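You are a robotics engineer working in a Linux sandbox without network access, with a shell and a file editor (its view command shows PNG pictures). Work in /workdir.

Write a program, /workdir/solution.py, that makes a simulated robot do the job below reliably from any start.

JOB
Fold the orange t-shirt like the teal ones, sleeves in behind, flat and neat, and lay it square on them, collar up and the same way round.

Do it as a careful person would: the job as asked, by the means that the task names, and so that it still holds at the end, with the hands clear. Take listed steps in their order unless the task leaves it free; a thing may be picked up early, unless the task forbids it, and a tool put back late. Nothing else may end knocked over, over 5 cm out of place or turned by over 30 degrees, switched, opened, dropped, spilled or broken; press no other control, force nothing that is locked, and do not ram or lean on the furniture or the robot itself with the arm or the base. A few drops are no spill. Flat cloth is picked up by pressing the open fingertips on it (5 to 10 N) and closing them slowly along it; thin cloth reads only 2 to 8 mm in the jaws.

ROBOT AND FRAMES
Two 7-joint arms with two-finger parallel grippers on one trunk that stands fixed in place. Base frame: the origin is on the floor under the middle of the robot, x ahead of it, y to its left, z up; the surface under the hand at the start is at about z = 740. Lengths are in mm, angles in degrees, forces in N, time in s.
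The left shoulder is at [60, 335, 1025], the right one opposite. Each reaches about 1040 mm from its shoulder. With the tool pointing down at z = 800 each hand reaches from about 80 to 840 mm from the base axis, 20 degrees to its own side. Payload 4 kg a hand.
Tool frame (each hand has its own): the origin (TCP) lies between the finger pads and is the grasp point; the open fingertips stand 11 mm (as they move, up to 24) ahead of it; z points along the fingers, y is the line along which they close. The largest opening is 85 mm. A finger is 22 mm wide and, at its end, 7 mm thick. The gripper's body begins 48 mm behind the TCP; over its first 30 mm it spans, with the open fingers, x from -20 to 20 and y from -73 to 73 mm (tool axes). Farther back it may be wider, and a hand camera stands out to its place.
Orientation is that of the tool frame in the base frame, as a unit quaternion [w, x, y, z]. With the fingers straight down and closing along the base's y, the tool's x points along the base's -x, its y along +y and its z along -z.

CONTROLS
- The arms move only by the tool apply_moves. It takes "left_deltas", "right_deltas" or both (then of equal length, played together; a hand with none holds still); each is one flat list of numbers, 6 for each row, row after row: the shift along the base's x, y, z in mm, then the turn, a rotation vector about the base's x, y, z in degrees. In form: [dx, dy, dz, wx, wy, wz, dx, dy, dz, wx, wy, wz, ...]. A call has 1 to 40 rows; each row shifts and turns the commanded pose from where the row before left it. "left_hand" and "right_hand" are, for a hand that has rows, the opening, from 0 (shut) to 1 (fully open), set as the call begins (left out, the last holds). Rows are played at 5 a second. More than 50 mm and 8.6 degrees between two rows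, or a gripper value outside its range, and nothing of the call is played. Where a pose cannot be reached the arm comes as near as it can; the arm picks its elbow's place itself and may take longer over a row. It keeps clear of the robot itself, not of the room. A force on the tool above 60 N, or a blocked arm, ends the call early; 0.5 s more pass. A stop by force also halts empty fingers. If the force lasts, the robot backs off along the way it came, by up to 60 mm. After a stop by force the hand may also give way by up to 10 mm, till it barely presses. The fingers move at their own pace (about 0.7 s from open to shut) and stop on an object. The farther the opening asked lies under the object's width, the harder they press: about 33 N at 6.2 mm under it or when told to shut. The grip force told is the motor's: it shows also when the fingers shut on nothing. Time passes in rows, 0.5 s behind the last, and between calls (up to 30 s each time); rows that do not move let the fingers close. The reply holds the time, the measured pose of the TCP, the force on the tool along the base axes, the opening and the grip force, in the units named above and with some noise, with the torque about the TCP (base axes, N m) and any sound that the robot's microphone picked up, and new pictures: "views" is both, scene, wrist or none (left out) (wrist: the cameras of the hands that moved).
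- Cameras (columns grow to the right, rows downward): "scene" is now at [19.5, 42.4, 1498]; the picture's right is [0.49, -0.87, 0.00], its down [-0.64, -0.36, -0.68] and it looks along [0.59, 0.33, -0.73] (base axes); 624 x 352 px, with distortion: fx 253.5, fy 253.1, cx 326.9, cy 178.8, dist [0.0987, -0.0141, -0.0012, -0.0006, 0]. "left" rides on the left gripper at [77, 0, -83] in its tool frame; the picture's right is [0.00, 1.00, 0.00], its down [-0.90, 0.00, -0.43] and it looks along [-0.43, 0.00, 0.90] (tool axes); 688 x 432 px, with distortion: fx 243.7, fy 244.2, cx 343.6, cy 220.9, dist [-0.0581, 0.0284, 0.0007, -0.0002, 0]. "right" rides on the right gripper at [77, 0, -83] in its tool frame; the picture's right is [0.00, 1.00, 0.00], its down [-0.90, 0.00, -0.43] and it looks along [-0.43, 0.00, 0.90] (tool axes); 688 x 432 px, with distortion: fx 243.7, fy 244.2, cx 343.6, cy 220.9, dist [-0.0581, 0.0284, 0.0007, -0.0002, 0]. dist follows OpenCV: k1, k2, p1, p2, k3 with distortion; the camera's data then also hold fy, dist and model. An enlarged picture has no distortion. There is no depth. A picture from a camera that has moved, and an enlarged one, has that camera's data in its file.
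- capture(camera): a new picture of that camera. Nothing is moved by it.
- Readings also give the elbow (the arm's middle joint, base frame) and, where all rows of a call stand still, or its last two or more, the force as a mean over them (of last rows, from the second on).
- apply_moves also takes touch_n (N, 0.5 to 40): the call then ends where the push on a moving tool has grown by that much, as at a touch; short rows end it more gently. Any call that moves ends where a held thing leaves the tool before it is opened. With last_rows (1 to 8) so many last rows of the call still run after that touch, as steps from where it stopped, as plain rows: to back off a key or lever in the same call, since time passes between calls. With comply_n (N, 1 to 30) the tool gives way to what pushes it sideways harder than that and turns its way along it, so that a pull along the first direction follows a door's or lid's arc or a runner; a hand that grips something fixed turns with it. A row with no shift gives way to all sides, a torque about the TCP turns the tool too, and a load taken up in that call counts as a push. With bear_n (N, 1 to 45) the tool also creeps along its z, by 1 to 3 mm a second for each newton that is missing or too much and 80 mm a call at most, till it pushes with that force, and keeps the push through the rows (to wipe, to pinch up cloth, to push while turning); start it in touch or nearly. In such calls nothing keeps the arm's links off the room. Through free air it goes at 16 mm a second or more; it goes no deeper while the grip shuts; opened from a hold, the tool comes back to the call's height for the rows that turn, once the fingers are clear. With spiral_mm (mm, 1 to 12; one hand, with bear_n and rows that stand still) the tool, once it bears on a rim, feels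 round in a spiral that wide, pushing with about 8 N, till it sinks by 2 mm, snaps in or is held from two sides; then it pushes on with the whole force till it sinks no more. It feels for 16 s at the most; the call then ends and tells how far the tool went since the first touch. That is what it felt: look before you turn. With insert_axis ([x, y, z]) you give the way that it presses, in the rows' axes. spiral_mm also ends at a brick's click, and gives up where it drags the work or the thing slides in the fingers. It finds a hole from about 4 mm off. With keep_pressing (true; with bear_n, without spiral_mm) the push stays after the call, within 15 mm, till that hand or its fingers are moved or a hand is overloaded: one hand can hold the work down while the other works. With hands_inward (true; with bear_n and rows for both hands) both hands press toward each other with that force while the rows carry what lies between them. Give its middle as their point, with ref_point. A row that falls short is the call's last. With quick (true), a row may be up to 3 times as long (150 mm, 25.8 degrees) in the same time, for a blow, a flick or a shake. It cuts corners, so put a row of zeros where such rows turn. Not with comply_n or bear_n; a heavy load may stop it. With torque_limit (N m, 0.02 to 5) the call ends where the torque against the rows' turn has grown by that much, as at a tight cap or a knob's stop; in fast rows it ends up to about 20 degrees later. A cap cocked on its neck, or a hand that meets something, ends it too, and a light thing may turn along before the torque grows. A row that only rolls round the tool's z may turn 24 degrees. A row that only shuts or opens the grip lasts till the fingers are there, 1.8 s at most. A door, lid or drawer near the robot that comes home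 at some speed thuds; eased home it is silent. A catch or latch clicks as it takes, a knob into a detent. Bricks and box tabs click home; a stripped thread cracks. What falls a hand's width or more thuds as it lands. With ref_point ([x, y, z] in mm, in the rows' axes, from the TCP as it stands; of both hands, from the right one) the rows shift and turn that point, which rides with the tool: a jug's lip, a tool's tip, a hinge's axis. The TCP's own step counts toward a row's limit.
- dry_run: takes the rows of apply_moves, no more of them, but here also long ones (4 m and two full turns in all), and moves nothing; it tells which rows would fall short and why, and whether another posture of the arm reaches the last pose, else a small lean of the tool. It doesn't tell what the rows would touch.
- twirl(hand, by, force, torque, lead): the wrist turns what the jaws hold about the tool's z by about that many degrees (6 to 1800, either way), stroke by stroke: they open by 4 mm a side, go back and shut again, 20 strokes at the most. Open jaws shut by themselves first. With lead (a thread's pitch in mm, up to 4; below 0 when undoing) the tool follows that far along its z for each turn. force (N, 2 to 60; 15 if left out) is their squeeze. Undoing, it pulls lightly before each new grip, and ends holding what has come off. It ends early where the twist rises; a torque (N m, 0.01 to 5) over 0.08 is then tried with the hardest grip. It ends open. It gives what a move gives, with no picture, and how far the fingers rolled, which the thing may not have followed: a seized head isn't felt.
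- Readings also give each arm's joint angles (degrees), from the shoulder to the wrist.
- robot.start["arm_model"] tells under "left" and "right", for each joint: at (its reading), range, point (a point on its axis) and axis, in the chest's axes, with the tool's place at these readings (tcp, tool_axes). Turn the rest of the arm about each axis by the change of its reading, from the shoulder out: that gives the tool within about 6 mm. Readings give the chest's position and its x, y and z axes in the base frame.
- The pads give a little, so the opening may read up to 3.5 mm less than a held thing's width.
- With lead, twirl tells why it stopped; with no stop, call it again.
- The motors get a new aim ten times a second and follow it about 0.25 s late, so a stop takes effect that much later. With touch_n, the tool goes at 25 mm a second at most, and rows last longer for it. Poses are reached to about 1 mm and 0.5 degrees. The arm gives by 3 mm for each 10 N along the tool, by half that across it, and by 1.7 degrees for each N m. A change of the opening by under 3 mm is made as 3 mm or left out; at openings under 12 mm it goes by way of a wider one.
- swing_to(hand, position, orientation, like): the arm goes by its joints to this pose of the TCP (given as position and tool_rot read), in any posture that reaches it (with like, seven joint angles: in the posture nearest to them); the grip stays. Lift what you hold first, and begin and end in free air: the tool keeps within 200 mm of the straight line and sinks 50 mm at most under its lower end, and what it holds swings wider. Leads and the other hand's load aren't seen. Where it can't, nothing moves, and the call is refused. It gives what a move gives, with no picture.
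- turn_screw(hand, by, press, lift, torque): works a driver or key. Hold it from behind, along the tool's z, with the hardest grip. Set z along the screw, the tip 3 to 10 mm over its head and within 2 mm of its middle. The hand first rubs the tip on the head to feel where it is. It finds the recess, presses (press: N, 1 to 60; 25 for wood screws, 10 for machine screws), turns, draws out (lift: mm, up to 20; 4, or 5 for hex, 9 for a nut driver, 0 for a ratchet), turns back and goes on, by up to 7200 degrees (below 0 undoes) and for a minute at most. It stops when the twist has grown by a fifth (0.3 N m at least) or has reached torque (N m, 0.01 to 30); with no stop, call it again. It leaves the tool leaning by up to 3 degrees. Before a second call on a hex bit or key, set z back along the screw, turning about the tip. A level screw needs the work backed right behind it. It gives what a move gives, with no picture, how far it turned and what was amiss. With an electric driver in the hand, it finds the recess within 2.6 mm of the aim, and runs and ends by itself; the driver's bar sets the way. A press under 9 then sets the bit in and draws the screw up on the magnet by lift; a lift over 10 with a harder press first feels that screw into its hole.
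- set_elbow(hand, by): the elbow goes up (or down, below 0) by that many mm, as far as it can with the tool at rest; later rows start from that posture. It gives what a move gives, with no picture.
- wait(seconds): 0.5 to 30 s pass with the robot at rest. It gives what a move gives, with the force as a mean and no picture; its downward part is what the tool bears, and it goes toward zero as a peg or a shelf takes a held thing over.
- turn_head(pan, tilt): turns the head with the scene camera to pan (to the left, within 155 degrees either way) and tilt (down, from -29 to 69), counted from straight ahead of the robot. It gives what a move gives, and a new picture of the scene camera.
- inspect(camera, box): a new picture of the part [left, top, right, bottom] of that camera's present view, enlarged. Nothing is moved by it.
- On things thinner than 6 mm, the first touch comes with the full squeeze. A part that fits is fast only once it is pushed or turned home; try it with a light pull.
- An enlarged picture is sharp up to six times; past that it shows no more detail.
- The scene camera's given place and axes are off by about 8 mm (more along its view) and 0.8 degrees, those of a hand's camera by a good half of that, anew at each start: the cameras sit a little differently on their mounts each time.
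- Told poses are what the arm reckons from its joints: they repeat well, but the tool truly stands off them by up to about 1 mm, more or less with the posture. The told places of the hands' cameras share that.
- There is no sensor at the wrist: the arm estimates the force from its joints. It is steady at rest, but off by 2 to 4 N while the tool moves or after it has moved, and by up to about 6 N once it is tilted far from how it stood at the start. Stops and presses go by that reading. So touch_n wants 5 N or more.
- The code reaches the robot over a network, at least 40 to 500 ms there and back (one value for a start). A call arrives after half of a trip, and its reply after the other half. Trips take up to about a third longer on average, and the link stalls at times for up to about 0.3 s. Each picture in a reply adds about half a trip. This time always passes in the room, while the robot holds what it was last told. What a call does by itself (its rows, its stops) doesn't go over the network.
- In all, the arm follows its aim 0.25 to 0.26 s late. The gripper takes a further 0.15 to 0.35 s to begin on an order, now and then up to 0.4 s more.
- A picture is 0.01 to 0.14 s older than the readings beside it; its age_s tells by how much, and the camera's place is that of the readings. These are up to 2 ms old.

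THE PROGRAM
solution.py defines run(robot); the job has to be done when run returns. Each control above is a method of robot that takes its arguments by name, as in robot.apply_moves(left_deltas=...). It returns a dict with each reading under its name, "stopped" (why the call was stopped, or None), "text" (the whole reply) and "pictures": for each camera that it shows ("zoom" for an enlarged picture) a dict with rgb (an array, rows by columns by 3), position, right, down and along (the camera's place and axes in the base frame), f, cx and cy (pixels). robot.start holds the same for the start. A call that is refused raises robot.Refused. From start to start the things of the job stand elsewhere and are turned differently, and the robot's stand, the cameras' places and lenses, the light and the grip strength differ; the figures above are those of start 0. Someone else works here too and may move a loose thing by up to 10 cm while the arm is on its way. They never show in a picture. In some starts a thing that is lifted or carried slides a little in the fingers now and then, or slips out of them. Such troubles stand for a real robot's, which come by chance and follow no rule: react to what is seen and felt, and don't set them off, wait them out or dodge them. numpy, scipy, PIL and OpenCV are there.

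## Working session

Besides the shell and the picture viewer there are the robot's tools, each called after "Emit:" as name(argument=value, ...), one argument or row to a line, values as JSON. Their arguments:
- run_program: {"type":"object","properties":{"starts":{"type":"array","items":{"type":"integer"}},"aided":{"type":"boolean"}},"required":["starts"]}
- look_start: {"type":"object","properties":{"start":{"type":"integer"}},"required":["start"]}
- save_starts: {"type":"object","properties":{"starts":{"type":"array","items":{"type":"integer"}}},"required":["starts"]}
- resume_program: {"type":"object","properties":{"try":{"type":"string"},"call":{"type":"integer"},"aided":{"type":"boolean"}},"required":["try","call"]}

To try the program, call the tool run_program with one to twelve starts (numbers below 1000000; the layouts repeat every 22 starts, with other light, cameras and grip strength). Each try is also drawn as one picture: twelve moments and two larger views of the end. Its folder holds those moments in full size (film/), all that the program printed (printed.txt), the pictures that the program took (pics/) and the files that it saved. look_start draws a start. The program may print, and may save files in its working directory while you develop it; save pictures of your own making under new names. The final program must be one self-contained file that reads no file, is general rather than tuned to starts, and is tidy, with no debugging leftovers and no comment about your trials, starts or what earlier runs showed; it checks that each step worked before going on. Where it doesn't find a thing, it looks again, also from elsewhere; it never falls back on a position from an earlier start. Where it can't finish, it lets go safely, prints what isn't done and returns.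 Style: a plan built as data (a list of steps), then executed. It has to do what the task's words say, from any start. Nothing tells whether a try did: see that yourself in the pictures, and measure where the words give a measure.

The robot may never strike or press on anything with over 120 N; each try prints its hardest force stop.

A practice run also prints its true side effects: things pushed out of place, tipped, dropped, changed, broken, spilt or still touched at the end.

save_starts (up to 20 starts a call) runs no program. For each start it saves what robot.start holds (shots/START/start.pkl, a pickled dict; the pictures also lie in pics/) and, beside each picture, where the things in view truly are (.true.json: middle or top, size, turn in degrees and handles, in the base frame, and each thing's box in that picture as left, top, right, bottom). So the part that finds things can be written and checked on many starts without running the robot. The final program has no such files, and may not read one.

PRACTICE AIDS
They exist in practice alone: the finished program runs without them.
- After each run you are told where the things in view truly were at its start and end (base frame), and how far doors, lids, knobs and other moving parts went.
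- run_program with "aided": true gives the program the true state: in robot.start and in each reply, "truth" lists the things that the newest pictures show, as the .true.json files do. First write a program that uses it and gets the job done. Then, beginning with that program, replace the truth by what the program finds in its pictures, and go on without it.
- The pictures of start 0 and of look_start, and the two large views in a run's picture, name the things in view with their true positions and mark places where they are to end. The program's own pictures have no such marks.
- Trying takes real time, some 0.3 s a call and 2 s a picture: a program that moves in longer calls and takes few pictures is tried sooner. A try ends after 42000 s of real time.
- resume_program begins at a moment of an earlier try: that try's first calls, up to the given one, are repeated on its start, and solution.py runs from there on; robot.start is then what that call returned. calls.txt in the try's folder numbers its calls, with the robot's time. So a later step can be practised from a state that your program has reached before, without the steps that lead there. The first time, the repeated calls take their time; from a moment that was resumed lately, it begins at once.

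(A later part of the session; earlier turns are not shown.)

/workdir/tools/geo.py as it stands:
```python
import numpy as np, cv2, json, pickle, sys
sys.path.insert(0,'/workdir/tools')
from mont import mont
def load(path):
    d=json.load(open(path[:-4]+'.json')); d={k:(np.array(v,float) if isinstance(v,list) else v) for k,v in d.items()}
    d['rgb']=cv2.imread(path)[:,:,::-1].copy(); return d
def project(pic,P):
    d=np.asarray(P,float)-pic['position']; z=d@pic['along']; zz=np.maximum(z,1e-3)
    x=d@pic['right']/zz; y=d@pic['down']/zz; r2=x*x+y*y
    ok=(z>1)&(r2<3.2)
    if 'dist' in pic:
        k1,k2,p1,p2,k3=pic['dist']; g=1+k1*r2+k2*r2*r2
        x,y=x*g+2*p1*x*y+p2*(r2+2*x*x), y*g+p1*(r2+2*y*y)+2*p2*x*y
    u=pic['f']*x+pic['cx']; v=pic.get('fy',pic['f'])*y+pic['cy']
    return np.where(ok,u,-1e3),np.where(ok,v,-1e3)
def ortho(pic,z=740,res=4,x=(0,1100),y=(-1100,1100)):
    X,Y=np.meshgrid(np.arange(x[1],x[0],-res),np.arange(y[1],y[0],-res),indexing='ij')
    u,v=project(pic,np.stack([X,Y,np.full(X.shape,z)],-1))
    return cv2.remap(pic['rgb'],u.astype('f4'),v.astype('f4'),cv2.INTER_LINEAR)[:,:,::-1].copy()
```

```bash
cd /workdir && cat src/f_job.py src/g_steps.py src/x_dev.py src/y_exp.py
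```

```text
# ---------------------------------------------------------------- looking

class Job:
    """The robot and what it knows of the table, the pile and the shirt."""

    def __init__(self, robot):
        self.robot, self.arms = robot, Arms(robot)
        self.mounts = {camera: np.zeros(6) for camera in ("scene",) + HANDS}
        self.table = self.pile = self.pile_top = self.shirt = self.frame = None
        self.where = {}

    def views(self, reading):
        return [View(camera, picture, self.mounts[camera]) for camera, picture in reading["pictures"].items()]

    def go(self, poses, also=(), **options):
        """Bring hands to poses; a hand with none waits aside, clear of these and of the places `also`."""
        poses = dict(poses)
        for hand in set(HANDS) - set(poses):
            out = max(SIDE[hand] * place[1] for place in (poses[OTHER[hand]], *also)) + 350
            end = (SIDE[hand] * self.table.corners()[:, 1]).max()
            place = np.array([380, SIDE[hand] * max(350, min(out, end))])
            poses[hand] = pose_at(hand, place, 300, bearing(hand, place))
        self.arms.travel(poses, **options)

    def view_over(self, place, distance, yaw=None):
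        """A picture from the nearer hand, held over a place."""
        hand = "left" if place[1] > 0 else "right"
        toward = bearing(hand, place)
        yaw = toward if yaw is None else toward + wrap(yaw - toward, 180)
        tips = lifted(place - (70 - 0.07 * distance) * unit(yaw), 0) - distance * pointing(LEANS)
        best = (length(LEANS) + 1000 * ~posture(hand, tips, LEANS)[2]).argmin()
        self.go({hand: np.r_[tips[best], yaw, LEANS[best]]})
        return self.views(self.robot.capture(camera=hand))[0]

    def enlarged(self, view, outline, z):
        pixels = view.project(outline, z)
        box = np.r_[np.maximum(pixels.min(0) - 14, 0), np.minimum(pixels.max(0) + 14, view.rgb.shape[1::-1])]
        reply = self.robot.inspect(camera=view.camera, box=box.astype(int).tolist())
        return View(view.camera, reply["pictures"]["zoom"], self.mounts[view.camera])

    def look(self, colour, distance, z, yaw=None):
        """Map a cloth from above, moving the camera until all of it is in view."""
        for _ in range(3):
            view = self.view_over(self.where[colour], distance, yaw)
            sighting = Sighting(view, colour, self.where[colour], z)
            self.where[colour] = Box.around(sighting.outline).origin
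            if sighting.open_edge.all():
                return Sighting(self.enlarged(view, sighting.outline, z), colour, self.where[colour], z)
            distance += 40
        raise Setback(f"the {colour} cloth is not in full view")

    def look_at_shirt(self, near=None, distance=530, yaw=None):
        if near is not None:
            self.where["orange"] = near
        self.shirt = self.look("orange", distance, TABLE_Z + 4, yaw)
        return self.shirt

    def look_at_pile(self):
        self.pile = pile_box(self.look("teal", 330, (TABLE_Z + 2 * self.pile_top) / 3))

    def take(self, pinches, opening, thickness=3, hover=70, also=()):
        """Pinch the shirt; gives the hands' poses."""
        poses, cost = pinch_poses(pinches)
        log("pinch cost", cost)
        if cost >= 1000:
            raise Setback("the cloth cannot be reached there")
        self.go({hand: shifted(hand, pose, up=hover) for hand, pose in poses.items()}, also, views="wrist")
        self.arms.pinch(poses, opening, thickness)
        return poses


def survey(job):
    """Find the table, the pile and the shirt, and learn how the cameras sit."""
    arms = job.arms
    views = job.views(job.robot.start) + job.views(job.robot.turn_head(pan=0, tilt=56))
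    for x, y, height, share, tilt, cameras in ((430, 330, 386, 0.5, 0, "wrist"), (476, 380, 437, 0, 15, "both")):
        arms.move({hand: [pose_at(hand, [x, y * SIDE[hand]], height, part * arms.pose(hand)[3], [tilt, 0])
                          for part in (1, share, share)] for hand in HANDS}, pace=2.5, views=cameras)
        views += job.views(arms.reading)
    overall = [view for view in views if view.camera == "scene"][-1]
    table = table_outline(overall)
    if table is None:
        raise Setback("the table is not in view")
    job.table, job.mounts = calibrate(views, table)
    for colour in ("orange", "teal"):
        found = []
        for view in views[-3:]:
            places = view.locate(np.argwhere(morph(view.colours()[colour], cv2.MORPH_OPEN, 2))[:, ::-1], TABLE_Z + 30)
            found.append(places[job.table.outside(places) < 0])
        job.where[colour] = np.median(np.concatenate(found), 0)
    job.pile_top = TABLE_Z + 42
    job.look_at_pile()
    job.look_at_shirt(distance=380)


# ---------------------------------------------------------------- spreading

def held_pair(middle, angle, span, height, yaws, lean=(0, 0)):
    """Both hands holding a line of cloth; `yaws` are counted from that line."""
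    return {hand: pose_at(hand, middle + SIDE[hand] * span / 2 * unit(angle), height, yaws[hand] + angle, lean)
            for hand in HANDS}


def lay_out(job, pinches, site, angle, drop, span=None, opening=34, hover=70, tilt=0, sweep=0):
    """Lift the shirt at two places, draw it taut unless the span is known, and lay it out toward the site's origin."""
    arms = job.arms
    left, right = (pinches[hand].place for hand in HANDS)
    middle, apart, first, run = (left + right) / 2, length(left - right), pair_angle(left, right), drop + 50
    for hand in HANDS:
        pinches[hand].later = [(site.world((0, y)) + SIDE[hand] * 160 * unit(angle), angle - first) for y in (0, run)]
    poses = job.take(pinches, opening, hover=hover)
    yaws = {hand: poses[hand][3] - first for hand in HANDS}
    aloft, turned = (middle + site.world((0, run))) / 2, np.clip((first + angle) / 2, 50, 130)
    aloft[0] = min(aloft[0], 520)
    slack = span or np.clip(apart - 25, min(apart + 20, 230), 400)
    arms.move(in_step({hand: shifted(hand, poses[hand], -SIDE[hand] * unit(first), 80) for hand in HANDS},
                      held_pair(aloft, turned, slack, drop + 15, yaws)))
    arms.check_hold(HANDS)
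    if span is None:
        arms.stretch(turned, LONGEST - slack)
        span = length(arms.pose("left")[:3] - arms.pose("right")[:3]) - 4
    arms.move(in_step(held_pair(aloft, turned, span, drop + 15, yaws),
                      held_pair(site.world((0, run)), angle, span, drop + 15, yaws)), views="scene")
    arms.check_hold(HANDS)
    arms.move(in_step(*(held_pair(site.world((0, y)), angle, span, height, yaws, lean * unit(site.angle))
                        for y, height, lean in ((run / 2 + 15, drop / 2, 0), (50, 30, tilt), (0, 7, tilt)))), views="both")
    arms.release(HANDS, sweep=-sweep * unit(site.angle))


def handed(pinches):
    return dict(zip(hands_for(*(pinch.place for pinch in pinches)), pinches))


def keeping_face(job, pinches):
    """The way of laying out that leaves the same face up."""
    left, right = (pinches[hand].place for hand in HANDS)
    return int((job.shirt.centre - left) @ unit(heading(left - right) + 90) > 0)


def open_out(job, tips):
    """Lay the shirt out by two of its tips."""
    pinches = handed([Pinch(tip.place + 17 * unit(tip.inward), tip.inward + 90, 35,
                            camera_side=heading(tip.place - job.shirt.centre)) for tip in tips])
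    sites = Sites(job.table, job.pile, [(-230, -20), (230, -20), (200, 350), (-200, 350)])
    later = sites.pinching([(-140, 310)], [(140, 310)]) + sites.pinching([(-220, 0)], [(220, 0)]) / 2
    site, angle = laying_site(sites, (-210, 210), 380, later)
    lay_out(job, pinches, site, angle, 380, opening=30, hover=140)
    job.look_at_shirt(site.world((0, 160)), yaw=site.angle)


def lay_by_hem(job, tips, flip):
    """Lay the shirt out by the two corners of its hem."""
    ends = np.array([tip.place for tip in tips])
    up = heading(ends[1] - ends[0]) + 90
    hem = Frame(ends.mean(0), up if (job.shirt.centre - ends[0]) @ unit(up) > 0 else up + 180)
    half = length(ends[1] - ends[0]) / 2 - P["hem"]["x"]
    pinches = handed([Pinch(job.shirt.edge(hem.world((x, 40)), hem.angle + 180, P["hem"]["inset"]), hem.angle + 90)
                      for x in (-half, half)])
    sites = Sites(job.table, job.pile, SHIRT)
    later = np.minimum(*(sites.pinching([(x, 10)], [(x, 400)]) for x in (-97, 97)))
    site, angle = laying_site(sites, (-140, 140), 440, later, keeping_face(job, pinches) ^ flip)
    lay_out(job, pinches, site, angle, 440, opening=P["hem"]["opening"], tilt=40 * flip, sweep=20 * flip)
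    job.look_at_shirt(site.world((0, 215)), yaw=site.angle)


# ---------------------------------------------------------------- folding

def fold_first_side(job):
    """Lift the shirt along one fold line, so that this side falls in behind, and lay it on its face."""
    frame, v, w = job.frame, P["first"], 97
    choices = [[job.shirt.edge(frame.world((w * side, 200)), frame.angle + turn, v["inset"]) for turn in (180, 0)]
               for side in (-1, 1)]
    pick = int(np.argmin([share_out(a[None], b[None]).min() for a, b in choices]))
    side, (hem, shoulder) = 2 * pick - 1, choices[pick]
    pinches = handed([Pinch(place, frame.angle + 90 * (not v["along"])) for place in (hem, shoulder)])
    half = length(shoulder - hem) / 2

    def on_site(points):
        points = np.asarray(points, float)
        return np.c_[-side * (points[:, 1] - v["inset"] - half), points[:, 0] + w]

    sites = Sites(job.table, job.pile, on_site(np.maximum(SHIRT, [-w, 0])))
    later = sites.pinching(on_site([(150, 15), (40, 15)]), on_site([(230, 330), (-40, 330)]))
    later += sites.pinching(on_site([(-75, 420), (-75, 0)]), on_site([(75, 420), (75, 0)]))
    site, angle = laying_site(sites, (-half, half), 340, later, 1 - keeping_face(job, pinches))
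    lay_out(job, pinches, site, angle, 340, 2 * half - 4, v["opening"], tilt=v["tilt"], sweep=v["sweep"])
    job.frame, job.open_side = Frame(site.world(on_site([(0, 0)])[0]), site.angle + 90 * side), side
    job.look_at_shirt(site.world((0, 160)), 430, site.angle)


def fold_over(job, line, pinches, opening, thickness, tilt, sweep, short):
    """Pinch places beyond a line and carry them over it; the line's frame points to where they go."""
    arms = job.arms
    starts = line.local([pinch.place for pinch in pinches])
    ends = starts * [1, -1] - [0, short]
    hands = hands_for(*(line.world([start, end]) for start, end in zip(starts, ends)))
    for pinch, end in zip(pinches, ends):
        pinch.later = [(line.world(end), 0)]
    poses = job.take(dict(zip(hands, pinches)), opening, thickness)
    ways = {}
    for hand, start, end in zip(hands, starts, ends):
        ways[hand] = []
        for turn in np.radians([25, 60, 90, 120, 155, 180]):
            share = (1 - np.cos(turn)) / 2
            height = 0.72 * end[1] * np.sin(turn) + (2 * thickness + 2) * share + 3
            lean = poses[hand][4:] - share * tilt * unit(line.angle)
            ways[hand].append(pose_at(hand, line.world(start + share * (end - start)), height, poses[hand][3], lean))
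    arms.move(in_step(*stations_of(ways)[:3]), pace=0.9, views="both")
    arms.move(in_step(*stations_of(ways)[3:]), pace=0.9, views="both")
    arms.check_hold(hands)
    arms.release(hands, sweep=sweep * unit(line.angle))


def straight_edge(job, side, low=40, high=360):
    """A frame on one long edge of the shirt, level with the hem and pointing to the collar."""
    frame = job.frame
    points = frame.local([job.shirt.edge(frame.world((0, y)), frame.angle - 90 * side) for y in range(low, high, 20)])
    slope, offset = np.polyfit(points[:, 1], points[:, 0], 1)
    return Frame(frame.world((offset, 0)), frame.angle - np.degrees(np.arctan(slope)))


def fold_second_side(job):
    """Fold the other side with its sleeve in over the back."""
    side, v = job.open_side, P["second"]
    edge = straight_edge(job, -side)
    frame = job.frame = Frame(edge.world((95 * side, 0)), edge.angle)
    line = Frame(frame.world((95 * side, 0)), frame.angle + 90 * side)
    hem = job.shirt.edge(frame.world((120 * side, 60)), frame.angle + 180, v["up"])
    outline = job.shirt.outline
    cuff = outline[line.local(outline)[:, 1].argmin()]
    inward = heading(outline[length(outline - cuff) < 30].mean(0) - cuff)
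    places = job.shirt.edge(hem, line.angle + 180, v["inset"]), cuff + v["cuff"] * unit(inward)
    fold_over(job, line, [Pinch(place, line.angle + 90 * v["along"]) for place in places], v["opening"], 3,
              v["tilt"], v["sweep"], v["short"])
    job.look_at_shirt(frame.world((0, 215)), 330, frame.angle + 90)


def fold_in_half(job):
    """Fold the strip so that hem and collar meet."""
    edges, v = [straight_edge(job, side) for side in (-1, 1)], P["half"]
    frame = Frame((edges[0].origin + edges[1].origin) / 2, (edges[0].angle + edges[1].angle) / 2)
    middle = frame.local(job.shirt.outline)[:, 1].max() - 229
    line = Frame(frame.world((0, middle)), frame.angle + 180 * (v["way"] == "collar"))
    pinches = [Pinch(job.shirt.edge(line.world((x, 0)), line.angle + 180, v["inset"]), line.angle) for x in (-v["x"], v["x"])]
    fold_over(job, line, pinches, v["opening"], 6, v["tilt"], v["sweep"], v["short"])
    job.frame = line
    job.look_at_shirt(line.world((0, 110)), 300)


def lay_on_pile(job):
    """Lift the folded shirt and drape it on the pile."""
    arms, v = job.arms, P["carry"]
    box, flip = Box.around(job.shirt.outline, job.frame.angle), P["half"]["way"] == "hem"
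    pile, top = job.pile, job.pile_top - TABLE_Z
    out = box.angle - 90 + heading(v["at"] * box.size)
    place = job.shirt.edge(box.origin, out, v["inset"])
    target = pile.world(box.local(place) * [-1 if flip else 1, 1])
    goal = Frame(target, heading(pile.origin - target))
    hand = "right" if target[1] < 0 else "left"
    turn = wrap(goal.angle + 180 - out + 180 * flip)
    pinch = Pinch(place, out + 90 * v["along"], 10, later=[(target, turn), (pile.origin, turn)])
    pose = job.take({hand: pinch}, v["opening"], 12)[hand]
    yaw, drop = pose[3] + turn, 2 * length(place - box.origin) + v["inset"]
    high = v["hang"] * drop
    arms.move({hand: [pose_at(hand, place + v["hang"] * (box.origin - place) / 2, high / 2, pose[3]),
                      pose_at(hand, place + v["hang"] * (box.origin - place), top + high + 20, pose[3])]}, pace=0.8, views="both")
    arms.check_hold([hand])
    arms.move({hand: [pose_at(hand, goal.world((0, drop + 25)), top + high + 15, yaw)] * 2}, pace=0.9, views="both")
    way = [pose_at(hand, goal.world((0, y * drop)), top + 14 + z * high, yaw, lean * v["tilt"] * unit(goal.angle))
           for y, z, lean in ((0.9, 0.88, 0), (0.5, 0.6, 0.3), (0.2, 0.27, 0.7), (0.07, 0.07, 1), (0, 0, 1))]
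    arms.move({hand: way}, pace=0.7, views="both")
    arms.release([hand], 45, -v["sweep"] * unit(goal.angle))
    job.look_at_shirt(pile.origin, 300)


# ---- DEV layer
import time, json, traceback, pickle
np.set_printoptions(precision=1, suppress=True, linewidth=250)
T0 = time.time()
def log(*a):
    with open("log.txt", "a") as f: print(*a, file=f)
class Spy:
    def __init__(s, robot):
        s.r = robot; s.start = robot.start; s.Refused = robot.Refused; s.n = 0; s.orange = None; s.teal = None; s.last = robot.start; s.note(robot.start)
    def note(s, r):
        for t in r.get("truth") or []:
            if "orange" in t["name"]: s.orange = t
        teal = [t for t in r.get("truth") or [] if "teal" in t["name"]]
        if teal: s.teal = teal
        if "left_position" in r: s.last = r
    def __getattr__(s, name):
        def call(**kw):
            s.n += 1
            try: r = getattr(s.r, name)(**kw)
            except s.Refused as e:
                log("REFUSED", name, e); raise
            s.note(r); text = ""
            if "left_position" in r and name not in ("capture", "inspect"):
                a = Arms(s); a.reading = r
                text = " ".join(f"{h[0]}:{np.round(a.pose(h) - [0, 0, 740, 0, 0, 0]).astype(int).tolist()} F{np.round(r[h + '_contact_force']).astype(int).tolist()} w{r[h + '_gripper_width']} j3={r[h + '_joint angles'][2]:.0f}".replace(", ", ",") for h in HANDS if h + "_deltas" in kw or kw.get("hand") == h)
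            rows = len(kw.get("left_deltas") or kw.get("right_deltas") or []) // 6
            log(f"#{s.n} [{time.time() - T0:.0f}s t={r.get('t')}] {name.replace('apply_moves', 'mv')}{rows or ''}", *[k for k in ("bear_n", "touch_n") if k in kw], text, r.get("stopped") or "",
                *[f"{k[:20]}: {str(v)[:80]}" for k, v in r.items() if (len(k) > 22 or "sound" in k) and "allow" not in k])
            return r
        return call
LOOKS = []
_look = Job.look
def look(self, colour, *a, **k):
    s = _look(self, colour, *a, **k)
    z = s.view.picture
    rec = dict(step=STEP[0], colour=colour, n=self.robot.n, cam=s.view.camera, zoom=dict(z), pose=self.arms.pose(s.view.camera), mounts=self.mounts, near=s.centre, truth=self.robot.orange, teal=self.robot.teal,
               frame=self.frame and (self.frame.origin, self.frame.angle), pile=self.pile and (self.pile.origin, self.pile.angle, self.pile.size), table=(self.table.origin, self.table.angle, self.table.size))
    LOOKS.append(1); pickle.dump(rec, open(f"look{len(LOOKS):02d}.pkl", "wb"))
    log("LOOK", len(LOOKS), colour, s.centre, s.area, len(s.print), self.robot.orange if colour == "orange" else self.robot.teal)
    return s
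Job.look = look
STEP = [""]
ZOOM = True
def step(name, f, *a):
    STEP[0] = name; log("==", name); return f(*a)
def E(inset=4, x=17, opening=32): return dict(locals())
def F(along=False, inset=12, opening=30, tilt=40, sweep=25): return dict(locals())
def S(along=False, inset=5, cuff=13, up=14, opening=30, tilt=40, sweep=25, short=6): return dict(locals())
def H(way, x=72, inset=8, opening=34, tilt=30, sweep=20, short=8): return dict(locals())
def C(at, hang=1.0, inset=10, opening=50, along=False, tilt=30, sweep=15): return dict(locals())
VARIANTS = {
    -4.9: dict(hem=E(), first=F(), second=S(), half=H("collar"), carry=C((0, -1))),                                                     # 2
    10.5: dict(hem=E(inset=7), first=F(along=True, inset=17), second=S(along=True, inset=3, up=17, short=0), half=H("collar", inset=14), carry=C((1, 0), hang=0.4)),   # 4
    0.4: dict(hem=E(inset=2), first=F(opening=22), second=S(inset=8, opening=24), half=H("collar", inset=4), carry=C((1, -1), inset=22, along=True, opening=44)),  # 5
    -20.5: dict(hem=E(x=10), first=F(along=True, inset=10), second=S(along=True, inset=6, up=12, short=0), half=H("collar", tilt=0), carry=C((1, 0))),  # 6
    14.7: dict(hem=E(x=12, opening=24), first=F(tilt=0), second=S(inset=2, opening=34), half=H("hem"), carry=C((0, -1), along=True, inset=8, opening=40)),  # 13
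    -27.5: dict(hem=E(x=24), first=F(along=True, inset=17, tilt=0), second=S(tilt=0), half=H("collar", inset=10), carry=C((0, -1), along=True, inset=12, opening=40, tilt=0, sweep=0)),  # 1
}
P = {}
def run(robot):
    robot = Spy(robot); job = Job(robot)
    P.update(VARIANTS[min(VARIANTS, key=lambda k: abs(k - robot.start["head pan, tilt"][0]))]); log(P)
    def tries(name, f, *a):
        for k in range(2):
            try: return step(name, f, *a)
            except Setback as e:
                log("SETBACK", e)
                if max(p[2] for p in job.arms.poses().values() if job.arms.width("left") + job.arms.width("right") < 999) > 800 and name != "carry" or k: raise
                job.arms.release(HANDS); job.look_at_shirt(); P[name]["inset"] += 5
    try:
        step("survey", survey, job); log(job.table, job.pile)
        for k in range(5):
            lie = fit_shirt(job.shirt) if k else None
            free = free_corners(job.shirt, lie) if k and lie.misfit < 1.2 else {}
            log("FIT", lie, list(free))
            pairs = [(("hem", -1), ("hem", 1)), (("cuff", -1), ("cuff", 1)), (("cuff", -1), ("hem", -1)), (("cuff", 1), ("hem", 1))]
            pair = next((p for p in pairs if p[0] in free and p[1] in free), None)
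            if pair == pairs[0]:
                up = len(job.shirt.print) > 300 and lie.crease.local(lie.frame.world(PRINT.origin))[1] * lie.crease.local(lie.frame.origin)[1] > 0
                tries("hem", lay_by_hem, job, [free[n] for n in pair], not up); break
            tips = [free[n] for n in pair] if pair else max(itertools.combinations(job.shirt.tips(), 2), key=lambda p: length(p[0].place - p[1].place))
            step("open", open_out, job, tips)
        job.frame = fit_shirt(job.shirt).frame
        tries("first", fold_first_side, job)
        tries("second", fold_second_side, job)
        tries("half", fold_in_half, job)
        tries("carry", lay_on_pile, job)
    except Exception as e:
        log(traceback.format_exc()); print(repr(e)[:150])
    print("t", robot.last["t"], "real", int(time.time() - T0), STEP)
```

```bash
cd /workdir && cat tools/looks.py && ls runs | tail -10 && python3 tools/looks.py 012_start2 012_start4 012_start6 012_start1 012_start5 012_start13
```

```text
exec(open('/workdir/tools/off.py').read())
def rec(p):
    r=pickle.load(open(p,'rb')); r['path']=p
    r['zview']=r['zoom'] and View(r['cam'],r['zoom'],r['mounts'][r['cam']])
    return r
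def recs(d,colour='orange'):
    return [r for r in map(rec,sorted(glob.glob(f'/workdir/runs/{d}/look*.pkl'))) if r['colour']==colour]
if __name__=='__main__':
    import argparse
    a=argparse.ArgumentParser(); a.add_argument('runs',nargs='+'); a.add_argument('-c',type=int,default=6); a.add_argument('-s',type=float,default=1.0); a.add_argument('-H',type=int,default=300); a.add_argument('-o',default=''); a.add_argument('-p',action='store_true')
    a=a.parse_args(); ims=[];L=[]
    for d in a.runs:
        for r in recs(d):
            if a.o and not any(r['step'].startswith(o) for o in a.o.split(',')) or not a.o and r['step']=='survey': continue
            s=Sighting(r['zview'] or r['view'],'orange',r['near']); t=r['truth']
            ims.append(show(s,half=a.H,scale=a.s,marks=t['own_corners'] if t else (),outline=False,tips=not a.p,gain=1.15,centre=Box.around(s.outline).origin)); L.append(r['path'].split('/')[-2].replace('start','')+' '+r['path'][-6:-4]+' '+r['step'][:12])
    mont(ims,a.c,'/workdir/view/a.png',1,L)
009_start5
009_start6
010_start2
011_start4
012_start1
012_start13
012_start2
012_start4
012_start5
012_start6
```

View /workdir/view/a.png

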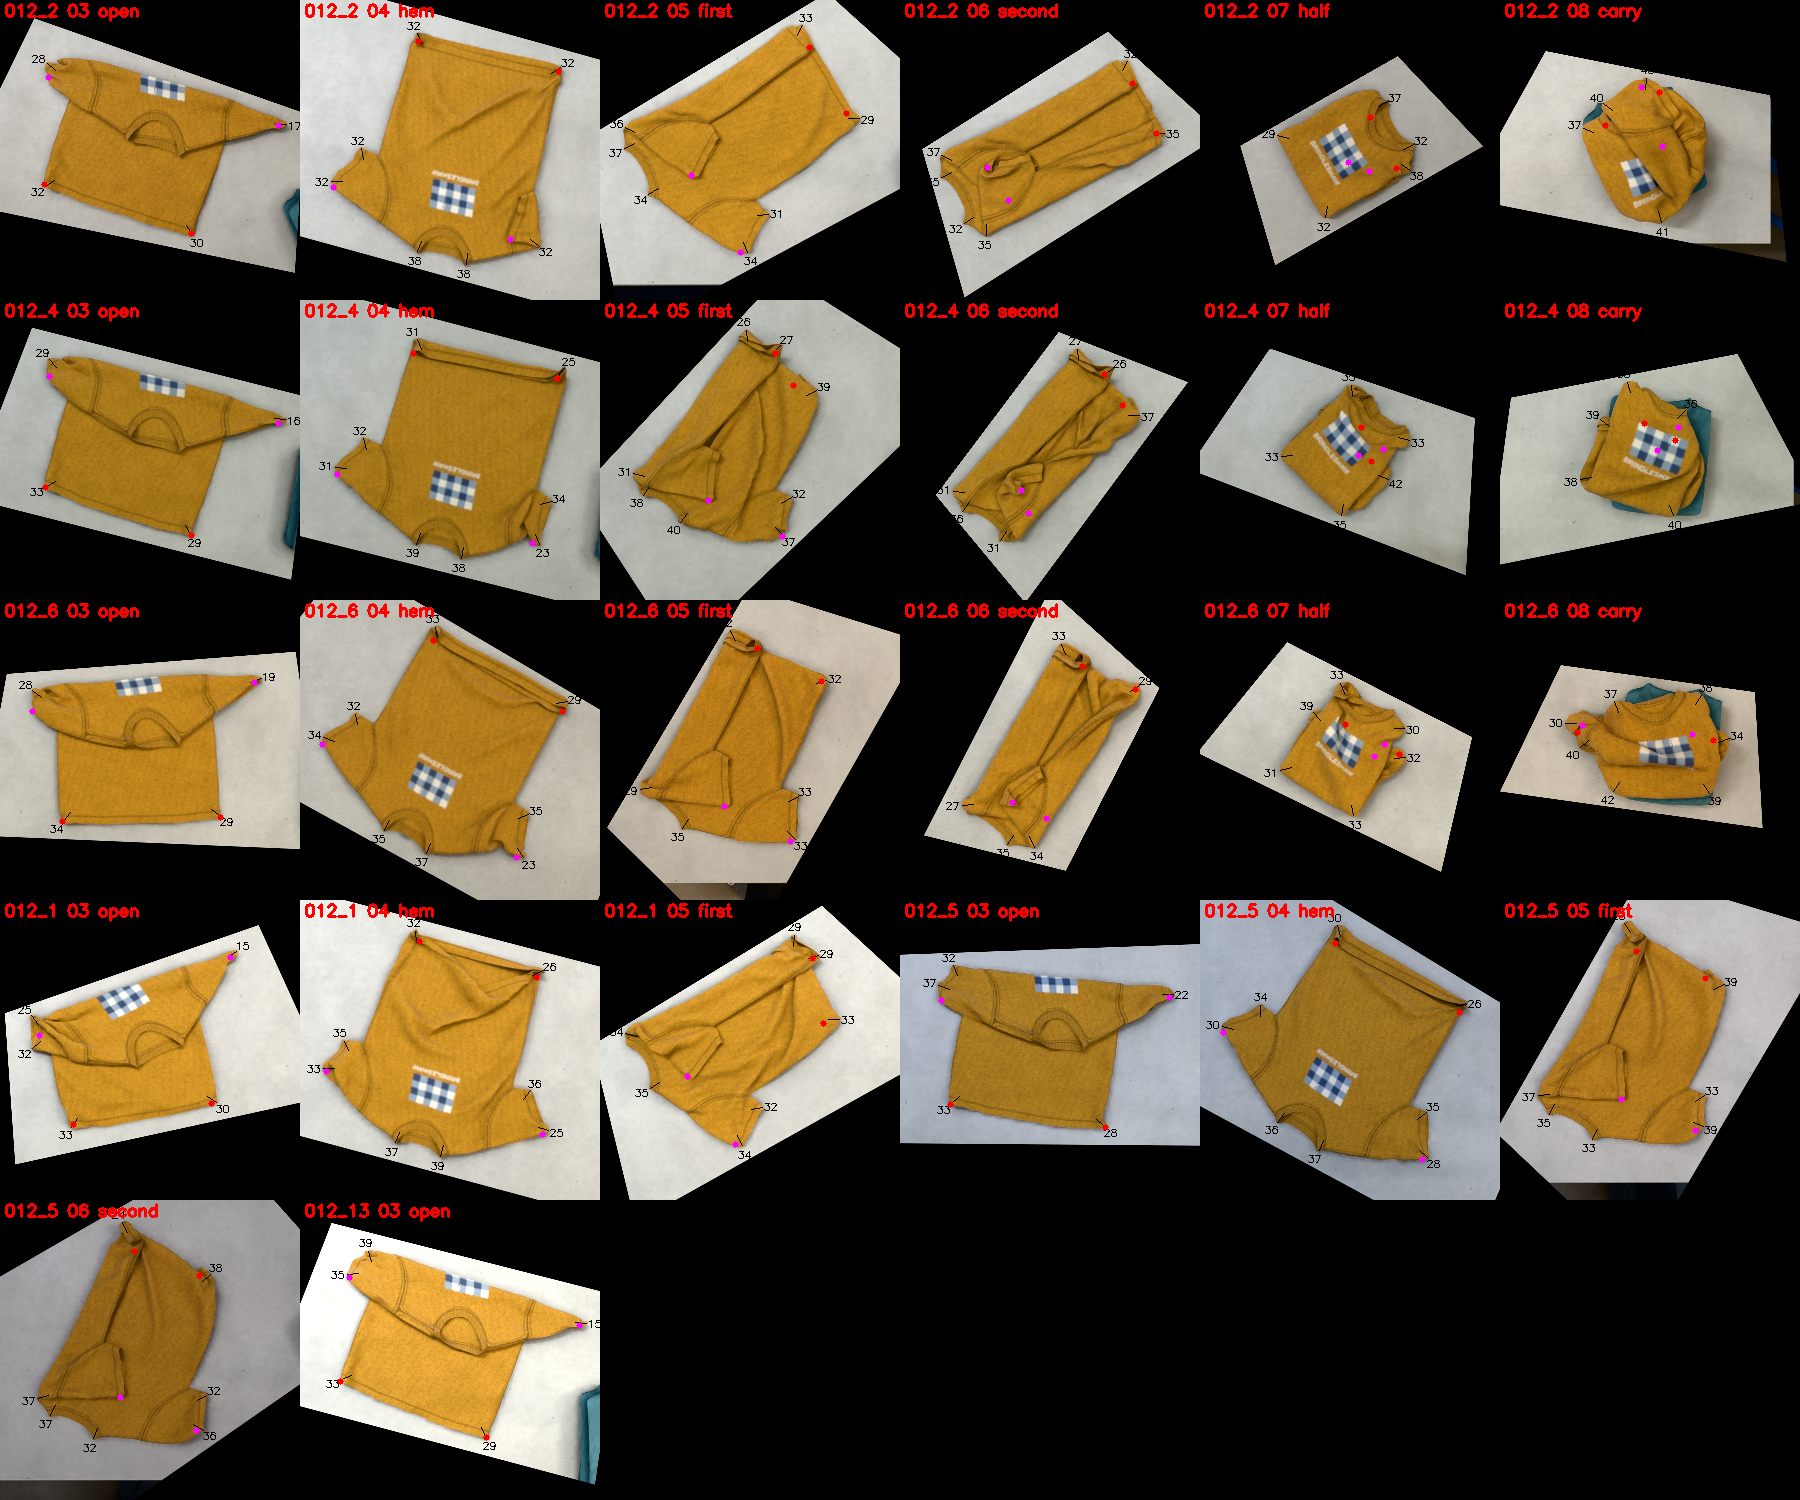

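```bash
cd /workdir && python3 tools/looks.py 012_start2 -o hem,first,second,half -c 2 -s 2.6 -H 280 -p && cut -c1-230 runs/012_start2/log.txt | tail -90; ls runs/012_start2/pics | grep png | tr '\n' ' '; cat tools/off.py tools/mont.py
```

```text
#13 [328s t=25.0] mv1 bear_n l:[599,81,3,33,-3,-3] F[0,-2,7] w4.1 j3=22 r:[429,-19,2,-11,0,0] F[-1,-1,9] w3.7 j3=3 
#14 [468s t=28.9] mv11 l:[444,139,390,55,-1,0] F[0,-1,-1] w4.1 j3=34 r:[315,-37,390,11,0,0] F[0,0,0] w3.7 j3=-3 
#15 [1008s t=35.1] mv30 touch_n l:[520,239,389,55,-1,0] F[-1,-3,0] w4.1 j3=36 r:[238,-139,390,11,0,0] F[2,3,-1] w3.7 j3=-3 stopped in row 27 (left hand): the force on the tool changed by as much as was asked; the commanded pose no
#16 [1184s t=37.2] mv6 l:[310,295,395,77,0,0] F[-1,-4,-1] w4.1 j3=29 r:[188,-157,396,33,0,0] F[1,3,0] w3.7 j3=-5 
#17 [1366s t=41.1] mv15 l:[725,181,10,77,0,0] F[-2,-1,-1] w4.1 j3=28 r:[604,-266,7,33,0,0] F[0,0,-2] w3.7 j3=12 
#18 [1417s t=42.7] mv1 l:[724,183,7,77,0,0] F[0,0,0] w25.9 j3=28 r:[605,-269,6,33,0,0] F[0,0,1] w26.3 j3=12 
#19 [1467s t=43.8] mv2 l:[724,183,86,77,0,0] F[0,0,-1] w25.9 j3=28 r:[605,-269,85,33,0,0] F[-1,0,-1] w26.3 j3=14 
#20 [1487s t=47.8] mv12 l:[380,349,299,2,0,0] F[0,-1,1] w85.1 j3=-33 r:[404,-103,513,-15,8,12] F[0,-2,1] w85.1 j3=28 
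#21 [1490s t=None] capture  
#22 [1492s t=None] inspect   2.57 times; it has a: 
LOOK 3 orange [570.    1.8] 98588.0 419 {'name': 'orange t-shirt', 'centre': [605.0, -10.0, 746.0], 'corners': [[387.0, -98.0, 742.0], [609.0, -282.0, 759.0], [729.0, 194.0, 750.0], [485.0, 197.0, 751.0]], 'top_z': 765.0, 'own_cor
FIT Lie(frame=Frame(origin=array([429.2,  55.2]), angle=-20.600921095139263), crease=Frame(origin=array([700.1, -35.2]), angle=np.float64(164.11400270177802)), misfit=np.float64(0.22466503412434644)) [('hem', -1), ('hem', 1), ('cu
== hem
site Frame(origin=array([721.7,  71.8]), angle=165.0) 1 0.0
pinch cost 0.29743051675110027
#23 [1508s t=54.2] mv9 l:[478,179,71,-18,0,0] F[-1,1,-1] w85.1 j3=-32 r:[392,-83,70,-18,0,0] F[0,0,1] w85.1 j3=23 
#24 [1544s t=56.2] mv3 l:[477,178,3,-18,0,0] F[1,-1,0] w34.8 j3=-26 r:[391,-84,4,-18,0,0] F[0,1,1] w31.8 j3=18 
#25 [1603s t=58.1] mv2 bear_n l:[479,177,1,-18,0,0] F[-1,0,8] w31.8 j3=-26 r:[391,-83,2,-18,0,0] F[-1,1,4] w31.8 j3=18 
#26 [1816s t=63.9] mv1 bear_n l:[479,176,2,-18,0,0] F[1,-2,7] w4.4 j3=-26 r:[393,-81,2,-18,0,0] F[1,5,7] w4.8 j3=18 
#27 [1911s t=67.0] mv11 l:[376,245,452,-17,0,0] F[-1,0,-2] w4.1 j3=-39 r:[304,0,453,-16,0,4] F[0,0,-2] w4.1 j3=23 
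#28 [1944s t=68.8] mv26 touch_n l:[381,260,453,-17,0,0] F[0,-2,0] w4.1 j3=-38 r:[299,-15,452,-16,0,4] F[1,1,1] w4.4 j3=22 stopped in row 5 (left hand): the force on the tool changed by as much as was asked; the commanded pose now 
#29 [1971s t=70.4] mv4 l:[285,335,455,-15,0,0] F[-1,-3,-2] w4.1 j3=-22 r:[212,62,455,-15,0,4] F[0,2,-1] w4.4 j3=16 
#30 [2065s t=75.0] mv17 l:[759,208,7,-15,0,0] F[-1,-1,0] w4.1 j3=-22 r:[686,-65,8,-15,-12,20] F[0,3,1] w4.1 j3=9 
#31 [2099s t=76.8] mv1 l:[759,209,7,-15,0,0] F[-2,-2,0] w25.9 j3=-22 r:[687,-67,9,-15,-12,20] F[0,0,5] w26.6 j3=9 
#32 [2121s t=78.5] mv3 l:[776,204,85,-15,8,0] F[0,-2,1] w25.9 j3=-23 r:[709,-81,83,-15,-4,20] F[0,-1,0] w25.9 j3=12 
#33 [2126s t=81.8] mv9 l:[372,173,517,-15,12,-4] F[-3,2,0] w85.1 j3=-32 r:[380,-350,300,-3,0,0] F[0,0,0] w84.7 j3=-4 
#34 [2127s t=None] capture  
#35 [2130s t=83.7] mv4 l:[387,175,548,-15,16,-4] F[-2,1,1] w85.1 j3=-33 r:[380,-350,300,-3,0,0] F[1,2,-1] w84.7 j3=-3 
#36 [2131s t=None] capture  
#37 [2132s t=None] inspect   2.13 times; it has a: 
LOOK 4 orange [566.8 111.1] 137244.0 737 {'name': 'orange t-shirt', 'centre': [553.0, 111.0, 744.0], 'corners': [[379.0, -46.0, 754.0], [735.0, -91.0, 748.0], [801.0, 198.0, 755.0], [497.0, 364.0, 745.0]], 'top_z': 764.0, 'own_cor
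== first
site Frame(origin=array([612.1,  99.8]), angle=-150.0) 1 0.4344924895998136
pinch cost 0.5844588829824853
#38 [2142s t=89.9] mv9 l:[364,54,69,-14,0,0] F[-2,0,-2] w85.1 j3=-34 r:[741,-36,71,-14,8,0] F[-1,1,-1] w84.7 j3=-7 
#39 [2149s t=91.5] mv3 l:[364,54,3,-14,0,0] F[2,0,1] w30.0 j3=-26 r:[741,-38,5,-14,8,-2] F[0,1,0] w30.3 j3=-6 
#40 [2168s t=92.7] mv2 bear_n l:[365,54,2,-13,0,0] F[-4,0,10] w30.3 j3=-26 r:[742,-37,3,-14,8,-2] F[-2,-1,5] w30.7 j3=-6 
#41 [2311s t=98.4] mv1 bear_n l:[365,54,2,-13,0,0] F[-1,-1,7] w4.4 j3=-26 r:[744,-37,4,-14,8,-2] F[-2,0,7] w4.4 j3=-6 
#42 [2374s t=101.8] mv11 l:[289,105,352,-50,-1,0] F[0,-2,2] w4.1 j3=-54 r:[535,-191,348,-50,0,0] F[0,2,-2] w4.4 j3=-1 
#43 [2404s t=103.8] mv6 l:[178,71,355,-60,0,0] F[1,-1,-2] w4.1 j3=-60 r:[370,-261,354,-60,0,0] F[0,1,0] w4.4 j3=1 
#44 [2485s t=107.5] mv13 l:[516,266,7,-60,-35,-20] F[-2,-1,0] w4.1 j3=-38 r:[709,-67,8,-60,0,0] F[0,2,0] w4.4 j3=0 
#45 [2528s t=109.3] mv1 l:[517,266,8,-60,-35,-20] F[-1,-1,4] w26.3 j3=-38 r:[709,-67,8,-60,0,0] F[-1,0,0] w26.3 j3=0 
#46 [2547s t=110.6] mv3 l:[555,288,78,-60,-34,-20] F[-2,-1,0] w25.9 j3=-38 r:[728,-54,85,-60,4,4] F[0,0,-4] w26.3 j3=-1 
#47 [2558s t=116.0] mv14 l:[440,30,427,30,0,-4] F[0,-1,0] w85.1 j3=-0 r:[381,-350,300,-3,0,0] F[0,-1,0] w85.1 j3=-9 
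#48 [2561s t=None] capture  
#49 [2563s t=None] inspect   2.00 times; it has a: 
LOOK 5 orange [494.5  46.1] 111080.0 0 {'name': 'orange t-shirt', 'centre': [501.0, 63.0, 745.0], 'corners': [[265.0, 49.0, 744.0], [534.0, -186.0, 752.0], [723.0, -73.0, 744.0], [512.0, 280.0, 753.0]], 'top_z': 761.0, 'own_corner
== second
pinch cost 0.3289241130100654
#50 [2578s t=121.4] mv9 l:[277,38,72,-57,0,0] F[0,0,0] w85.1 j3=-50 r:[524,-177,69,-57,0,0] F[-1,-1,0] w85.1 j3=-13 
#51 [2598s t=123.4] mv3 l:[277,41,3,-57,0,0] F[1,-1,0] w30.3 j3=-40 r:[524,-178,3,-57,0,0] F[1,1,1] w29.6 j3=-11 
#52 [2620s t=124.5] mv2 bear_n l:[277,41,1,-57,0,0] F[-1,0,9] w30.7 j3=-39 r:[527,-176,1,-57,0,0] F[0,2,8] w30.3 j3=-11 
#53 [2651s t=126.0] mv1 bear_n l:[278,40,2,-57,0,0] F[4,1,6] w3.3 j3=-39 r:[527,-177,2,-57,0,0] F[1,0,5] w2.2 j3=-11 
#54 [2721s t=128.9] mv6 l:[379,107,89,-58,-17,-11] F[0,-1,-1] w3.3 j3=-63 r:[551,-161,25,-57,-17,-11] F[-1,0,-1] w2.2 j3=-9 
#55 [2774s t=131.7] mv5 l:[486,174,13,-57,-34,-22] F[-2,-2,0] w3.3 j3=-59 r:[582,-141,11,-57,-24,-12] F[0,0,0] w2.2 j3=-8 
#56 [2797s t=133.5] mv1 l:[487,174,13,-57,-34,-22] F[-1,-2,1] w26.6 j3=-59 r:[582,-141,11,-57,-24,-12] F[0,1,-1] w26.3 j3=-8 
#57 [2813s t=135.2] mv3 l:[523,199,83,-57,-34,-22] F[-1,-1,0] w25.9 j3=-61 r:[613,-124,88,-57,-16,-8] F[0,1,1] w26.3 j3=-8 
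#58 [2820s t=140.2] mv11 l:[491,32,330,33,0,0] F[-1,0,-1] w85.1 j3=14 r:[380,-350,300,-2,0,0] F[0,0,-2] w85.1 j3=-23 
#59 [2821s t=None] capture  
#60 [2822s t=None] inspect   2.15 times; it has a: 
LOOK 6 orange [541.   68.6] 79512.0 0 {'name': 'orange t-shirt', 'centre': [533.0, 86.0, 747.0], 'corners': [[369.0, 203.0, 747.0], [570.0, -155.0, 742.0], [721.0, -78.0, 745.0], [527.0, 292.0, 752.0]], 'top_z': 769.0, 'own_corner
== half
pinch cost 0.4672285795035379
#61 [2836s t=144.1] mv10 l:[506,286,70,28,-7,-4] F[-2,-1,0] w85.1 j3=-4 r:[382,211,71,28,7,4] F[-2,1,0] w85.1 j3=-26 
#62 [2866s t=146.9] mv3 l:[505,284,8,28,-7,-4] F[1,-1,0] w34.0 j3=-5 r:[381,211,9,28,7,4] F[-1,-1,1] w34.4 j3=-24 
#63 [2885s t=148.0] mv2 bear_n l:[506,285,4,28,-7,-4] F[-2,-2,7] w34.0 j3=-5 r:[382,212,4,28,7,4] F[-1,0,6] w34.4 j3=-24 
#64 [2920s t=149.7] mv1 bear_n l:[507,285,5,28,-7,-4] F[-2,-2,8] w1.5 j3=-5 r:[383,211,5,28,7,4] F[0,-2,6] w3.3 j3=-24 
#65 [2967s t=152.3] mv8 l:[602,102,153,28,-12,8] F[-1,-1,-1] w1.5 j3=0 r:[474,34,147,28,0,17] F[0,2,-1] w3.0 j3=-43 
#66 [3024s t=155.2] mv8 l:[701,-80,18,28,8,-8] F[-1,0,2] w1.5 j3=-1 r:[572,-141,17,28,-1,32] F[-1,0,-2] w3.0 j3=-50 
#67 [3063s t=156.8] mv1 l:[701,-80,17,28,8,-8] F[-1,0,0] w26.3 j3=-1 r:[572,-141,17,28,-1,32] F[-2,0,-2] w25.9 j3=-50 
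#68 [3088s t=158.3] mv3 l:[704,-93,94,28,12,-8] F[-1,0,0] w26.3 j3=0 r:[582,-176,91,28,-1,32] F[0,-1,0] w25.9 j3=-55 
#69 [3101s t=162.4] mv11 l:[380,350,300,3,0,0] F[-1,-2,0] w85.1 j3=-18 r:[550,-55,299,30,0,0] F[-2,0,1] w85.1 j3=-43 
#70 [3102s t=None] capture  
#71 [3104s t=None] inspect   2.48 times; it has a: 
LOOK 7 orange [600.5 -32.1] 42720.0 1144 {'name': 'orange t-shirt', 'centre': [598.0, -23.0, 754.0], 'corners': [[472.0, 13.0, 747.0], [565.0, -149.0, 757.0], [722.0, -87.0, 748.0], [636.0, 105.0, 766.0]], 'top_z': 779.0, 'own_cor
== carry
pinch cost 1.309503949991116
#72 [3111s t=166.0] mv6 l:[380,405,301,12,0,0] F[-1,0,0] w85.1 j3=-13 r:[553,56,70,21,0,0] F[0,0,1] w85.1 j3=-24 
#73 [3122s t=167.5] mv3 r:[553,57,13,22,0,0] F[0,1,1] w50.0 j3=-22 
#74 [3142s t=168.6] mv2 bear_n r:[552,56,4,22,0,0] F[0,0,2] w50.3 j3=-22 
#75 [3174s t=170.3] mv1 bear_n r:[554,56,5,21,0,0] F[-1,-1,5] w4.4 j3=-22 
#76 [3227s t=173.2] mv10 r:[601,-37,282,21,0,0] F[0,2,-2] w4.4 j3=-23 
#77 [3301s t=176.7] mv13 r:[522,-348,280,105,0,0] F[-1,2,0] w4.4 j3=-49 
#78 [3397s t=180.4] mv14 r:[289,-436,57,105,20,24] F[2,1,0] w4.4 j3=-54 
#79 [3449s t=182.6] mv1 r:[289,-437,57,105,20,24] F[1,1,0] w45.1 j3=-54 
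#80 [3474s t=183.9] mv3 r:[267,-454,131,105,16,24] F[-1,0,-1] w45.5 j3=-66 
#81 [3482s t=187.8] mv10 l:[380,350,300,3,0,0] F[-1,1,0] w85.1 j3=-17 r:[342,-389,300,-11,0,0] F[-1,0,1] w85.1 j3=-45 
#82 [3483s t=None] capture  
#83 [3485s t=None] inspect   1.90 times; it has a: 
LOOK 8 orange [ 384.8 -404.6] 51236.0 536 {'name': 'orange t-shirt', 'centre': [385.0, -397.0, 802.0], 'corners': [[278.0, -367.0, 799.0], [355.0, -500.0, 796.0], [520.0, -402.0, 785.0], [430.0, -288.0, 788.0]], 'top_z': 836.0, 'o
000_left.png 000_right.png 000_scene.png 001_scene.png 002_left.png 002_right.png 003_left.png 003_right.png 003_scene.png 005_right.png 006_zoom.png 009_left.png 010_zoom.png 011_left.png 011_right.png 015_left.png 015_right.png 018_scene.png 019_scene.png 020_left.png 020_right.png 020_scene.png 022_left.png 022_right.png 025_right.png 026_zoom.png 027_left.png 027_right.png 031_left.png 031_right.png 034_scene.png 035_scene.png 036_left.png 036_right.png 036_scene.png 038_left.png 038_right.png 041_left.png 043_left.png 044_zoom.png 045_left.png 045_right.png 049_left.png 049_right.png 052_scene.png 053_left.png 053_right.png 053_scene.png 055_left.png 055_right.png 058_left.png 059_zoom.png 060_left.png 060_right.png 064_left.png 064_right.png 065_left.png 065_right.png 065_scene.png 066_left.png 066_right.png 066_scene.png 068_left.png 068_right.png 071_left.png 072_zoom.png 073_left.png 073_right.png 077_left.png 077_right.png 078_left.png 078_right.png 078_scene.png 079_left.png 079_right.png 079_scene.png 081_left.png 081_right.png 083_right.png 084_zoom.png 085_left.png 085_right.png 089_right.png 090_right.png 090_scene.png 091_right.png 091_scene.png 092_right.png 092_scene.png 094_right.png 096_right.png 097_zoom.png import sys,glob,time,os,json,pickle
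sys.path.insert(0,'/workdir/tools')
from geo import load
from mont import mont
import types
S=types.ModuleType('S'); sys.modules['S']=S
exec(compile(''.join(open(f).read() for f in sorted(glob.glob('/workdir/src/[a-w]_*.py'))),'/workdir/view/all.py','exec'),S.__dict__)
open('/workdir/view/all.py','w').write(''.join(open(f).read() for f in sorted(glob.glob('/workdir/src/[a-w]_*.py'))))
globals().update({k:v for k,v in S.__dict__.items() if not k.startswith('__')})
np.set_printoptions(precision=1,suppress=True,linewidth=200)
def V(p,m=None,cam=None):
    cam=cam or p[:-4].split('_')[-1]
    return View(cam,load(p),np.zeros(6) if m is None else m[cam])
def show(s,z=744,half=330,scale=1.0,frame=None,marks=(),tips=True,outline=True,angle=0,centre=None,polys=(),gain=1.0):
    """ortho picture of a sighting; `angle` (base heading) is up"""
    F=Frame(np.array(s.centre if centre is None else centre,float),angle); res=2/scale
    st=np.arange(-half,half,res); xy=F.world(np.stack(np.meshgrid(st,-st),-1))
    im=np.ascontiguousarray(np.clip(s.view.sample(s.view.rgb,xy,z)*gain,0,255).astype(np.uint8)[:,:,::-1])
    px=lambda p:np.int32(np.round((F.local(p)*[1,-1]+half)/res))
    if outline: cv2.polylines(im,[px(s.outline)],True,(255,0,0),1)
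    if tips:
        for t in s.tips():
            cv2.line(im,tuple(px(t.place)),tuple(px(t.place+22*unit(t.inward))),(0,0,0),1); cv2.putText(im,'%d'%(100*t.cover),tuple(px(t.place-18*unit(t.inward))+[-8,4]),0,0.35,(0,0,0),1)
    if frame is not None: cv2.polylines(im,[px(frame.world(S.SHIRT))],True,(0,160,0),1)
    for p in polys: cv2.polylines(im,[px(p)],True,(255,0,255),1)
    for k,m in enumerate(marks): cv2.circle(im,tuple(px(np.array(m[:2]))),3,[(0,0,255),(0,0,255),(255,0,255),(255,0,255),(0,255,0)][k%5],-1)
    return im
import sys, cv2, numpy as np
def mont(ims, cols, out, scale=1.0, labels=None):
    ims=[cv2.imread(i) if isinstance(i,str) else i for i in ims]
    ims=[cv2.resize(i,None,fx=scale,fy=scale,interpolation=cv2.INTER_AREA if scale<1 else cv2.INTER_CUBIC) if scale!=1 else i.copy() for i in ims]
    h=max(i.shape[0] for i in ims); w=max(i.shape[1] for i in ims)
    rows=(len(ims)+cols-1)//cols
    M=np.zeros((rows*h,cols*w,3),np.uint8)
    for k,i in enumerate(ims):
        if i.ndim==2: i=cv2.cvtColor(i,cv2.COLOR_GRAY2BGR)
        if labels: cv2.putText(i,str(labels[k]),(4,16),0,0.55,(0,0,255),2)
        M[k//cols*h:k//cols*h+i.shape[0],k%cols*w:k%cols*w+i.shape[1]]=i
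    cv2.imwrite(out,M)
if __name__=='__main__':
    import os
    mont(sys.argv[4:],int(sys.argv[2]),sys.argv[1],float(sys.argv[3]),[os.path.basename(p)[:-4] for p in sys.argv[4:]])
```

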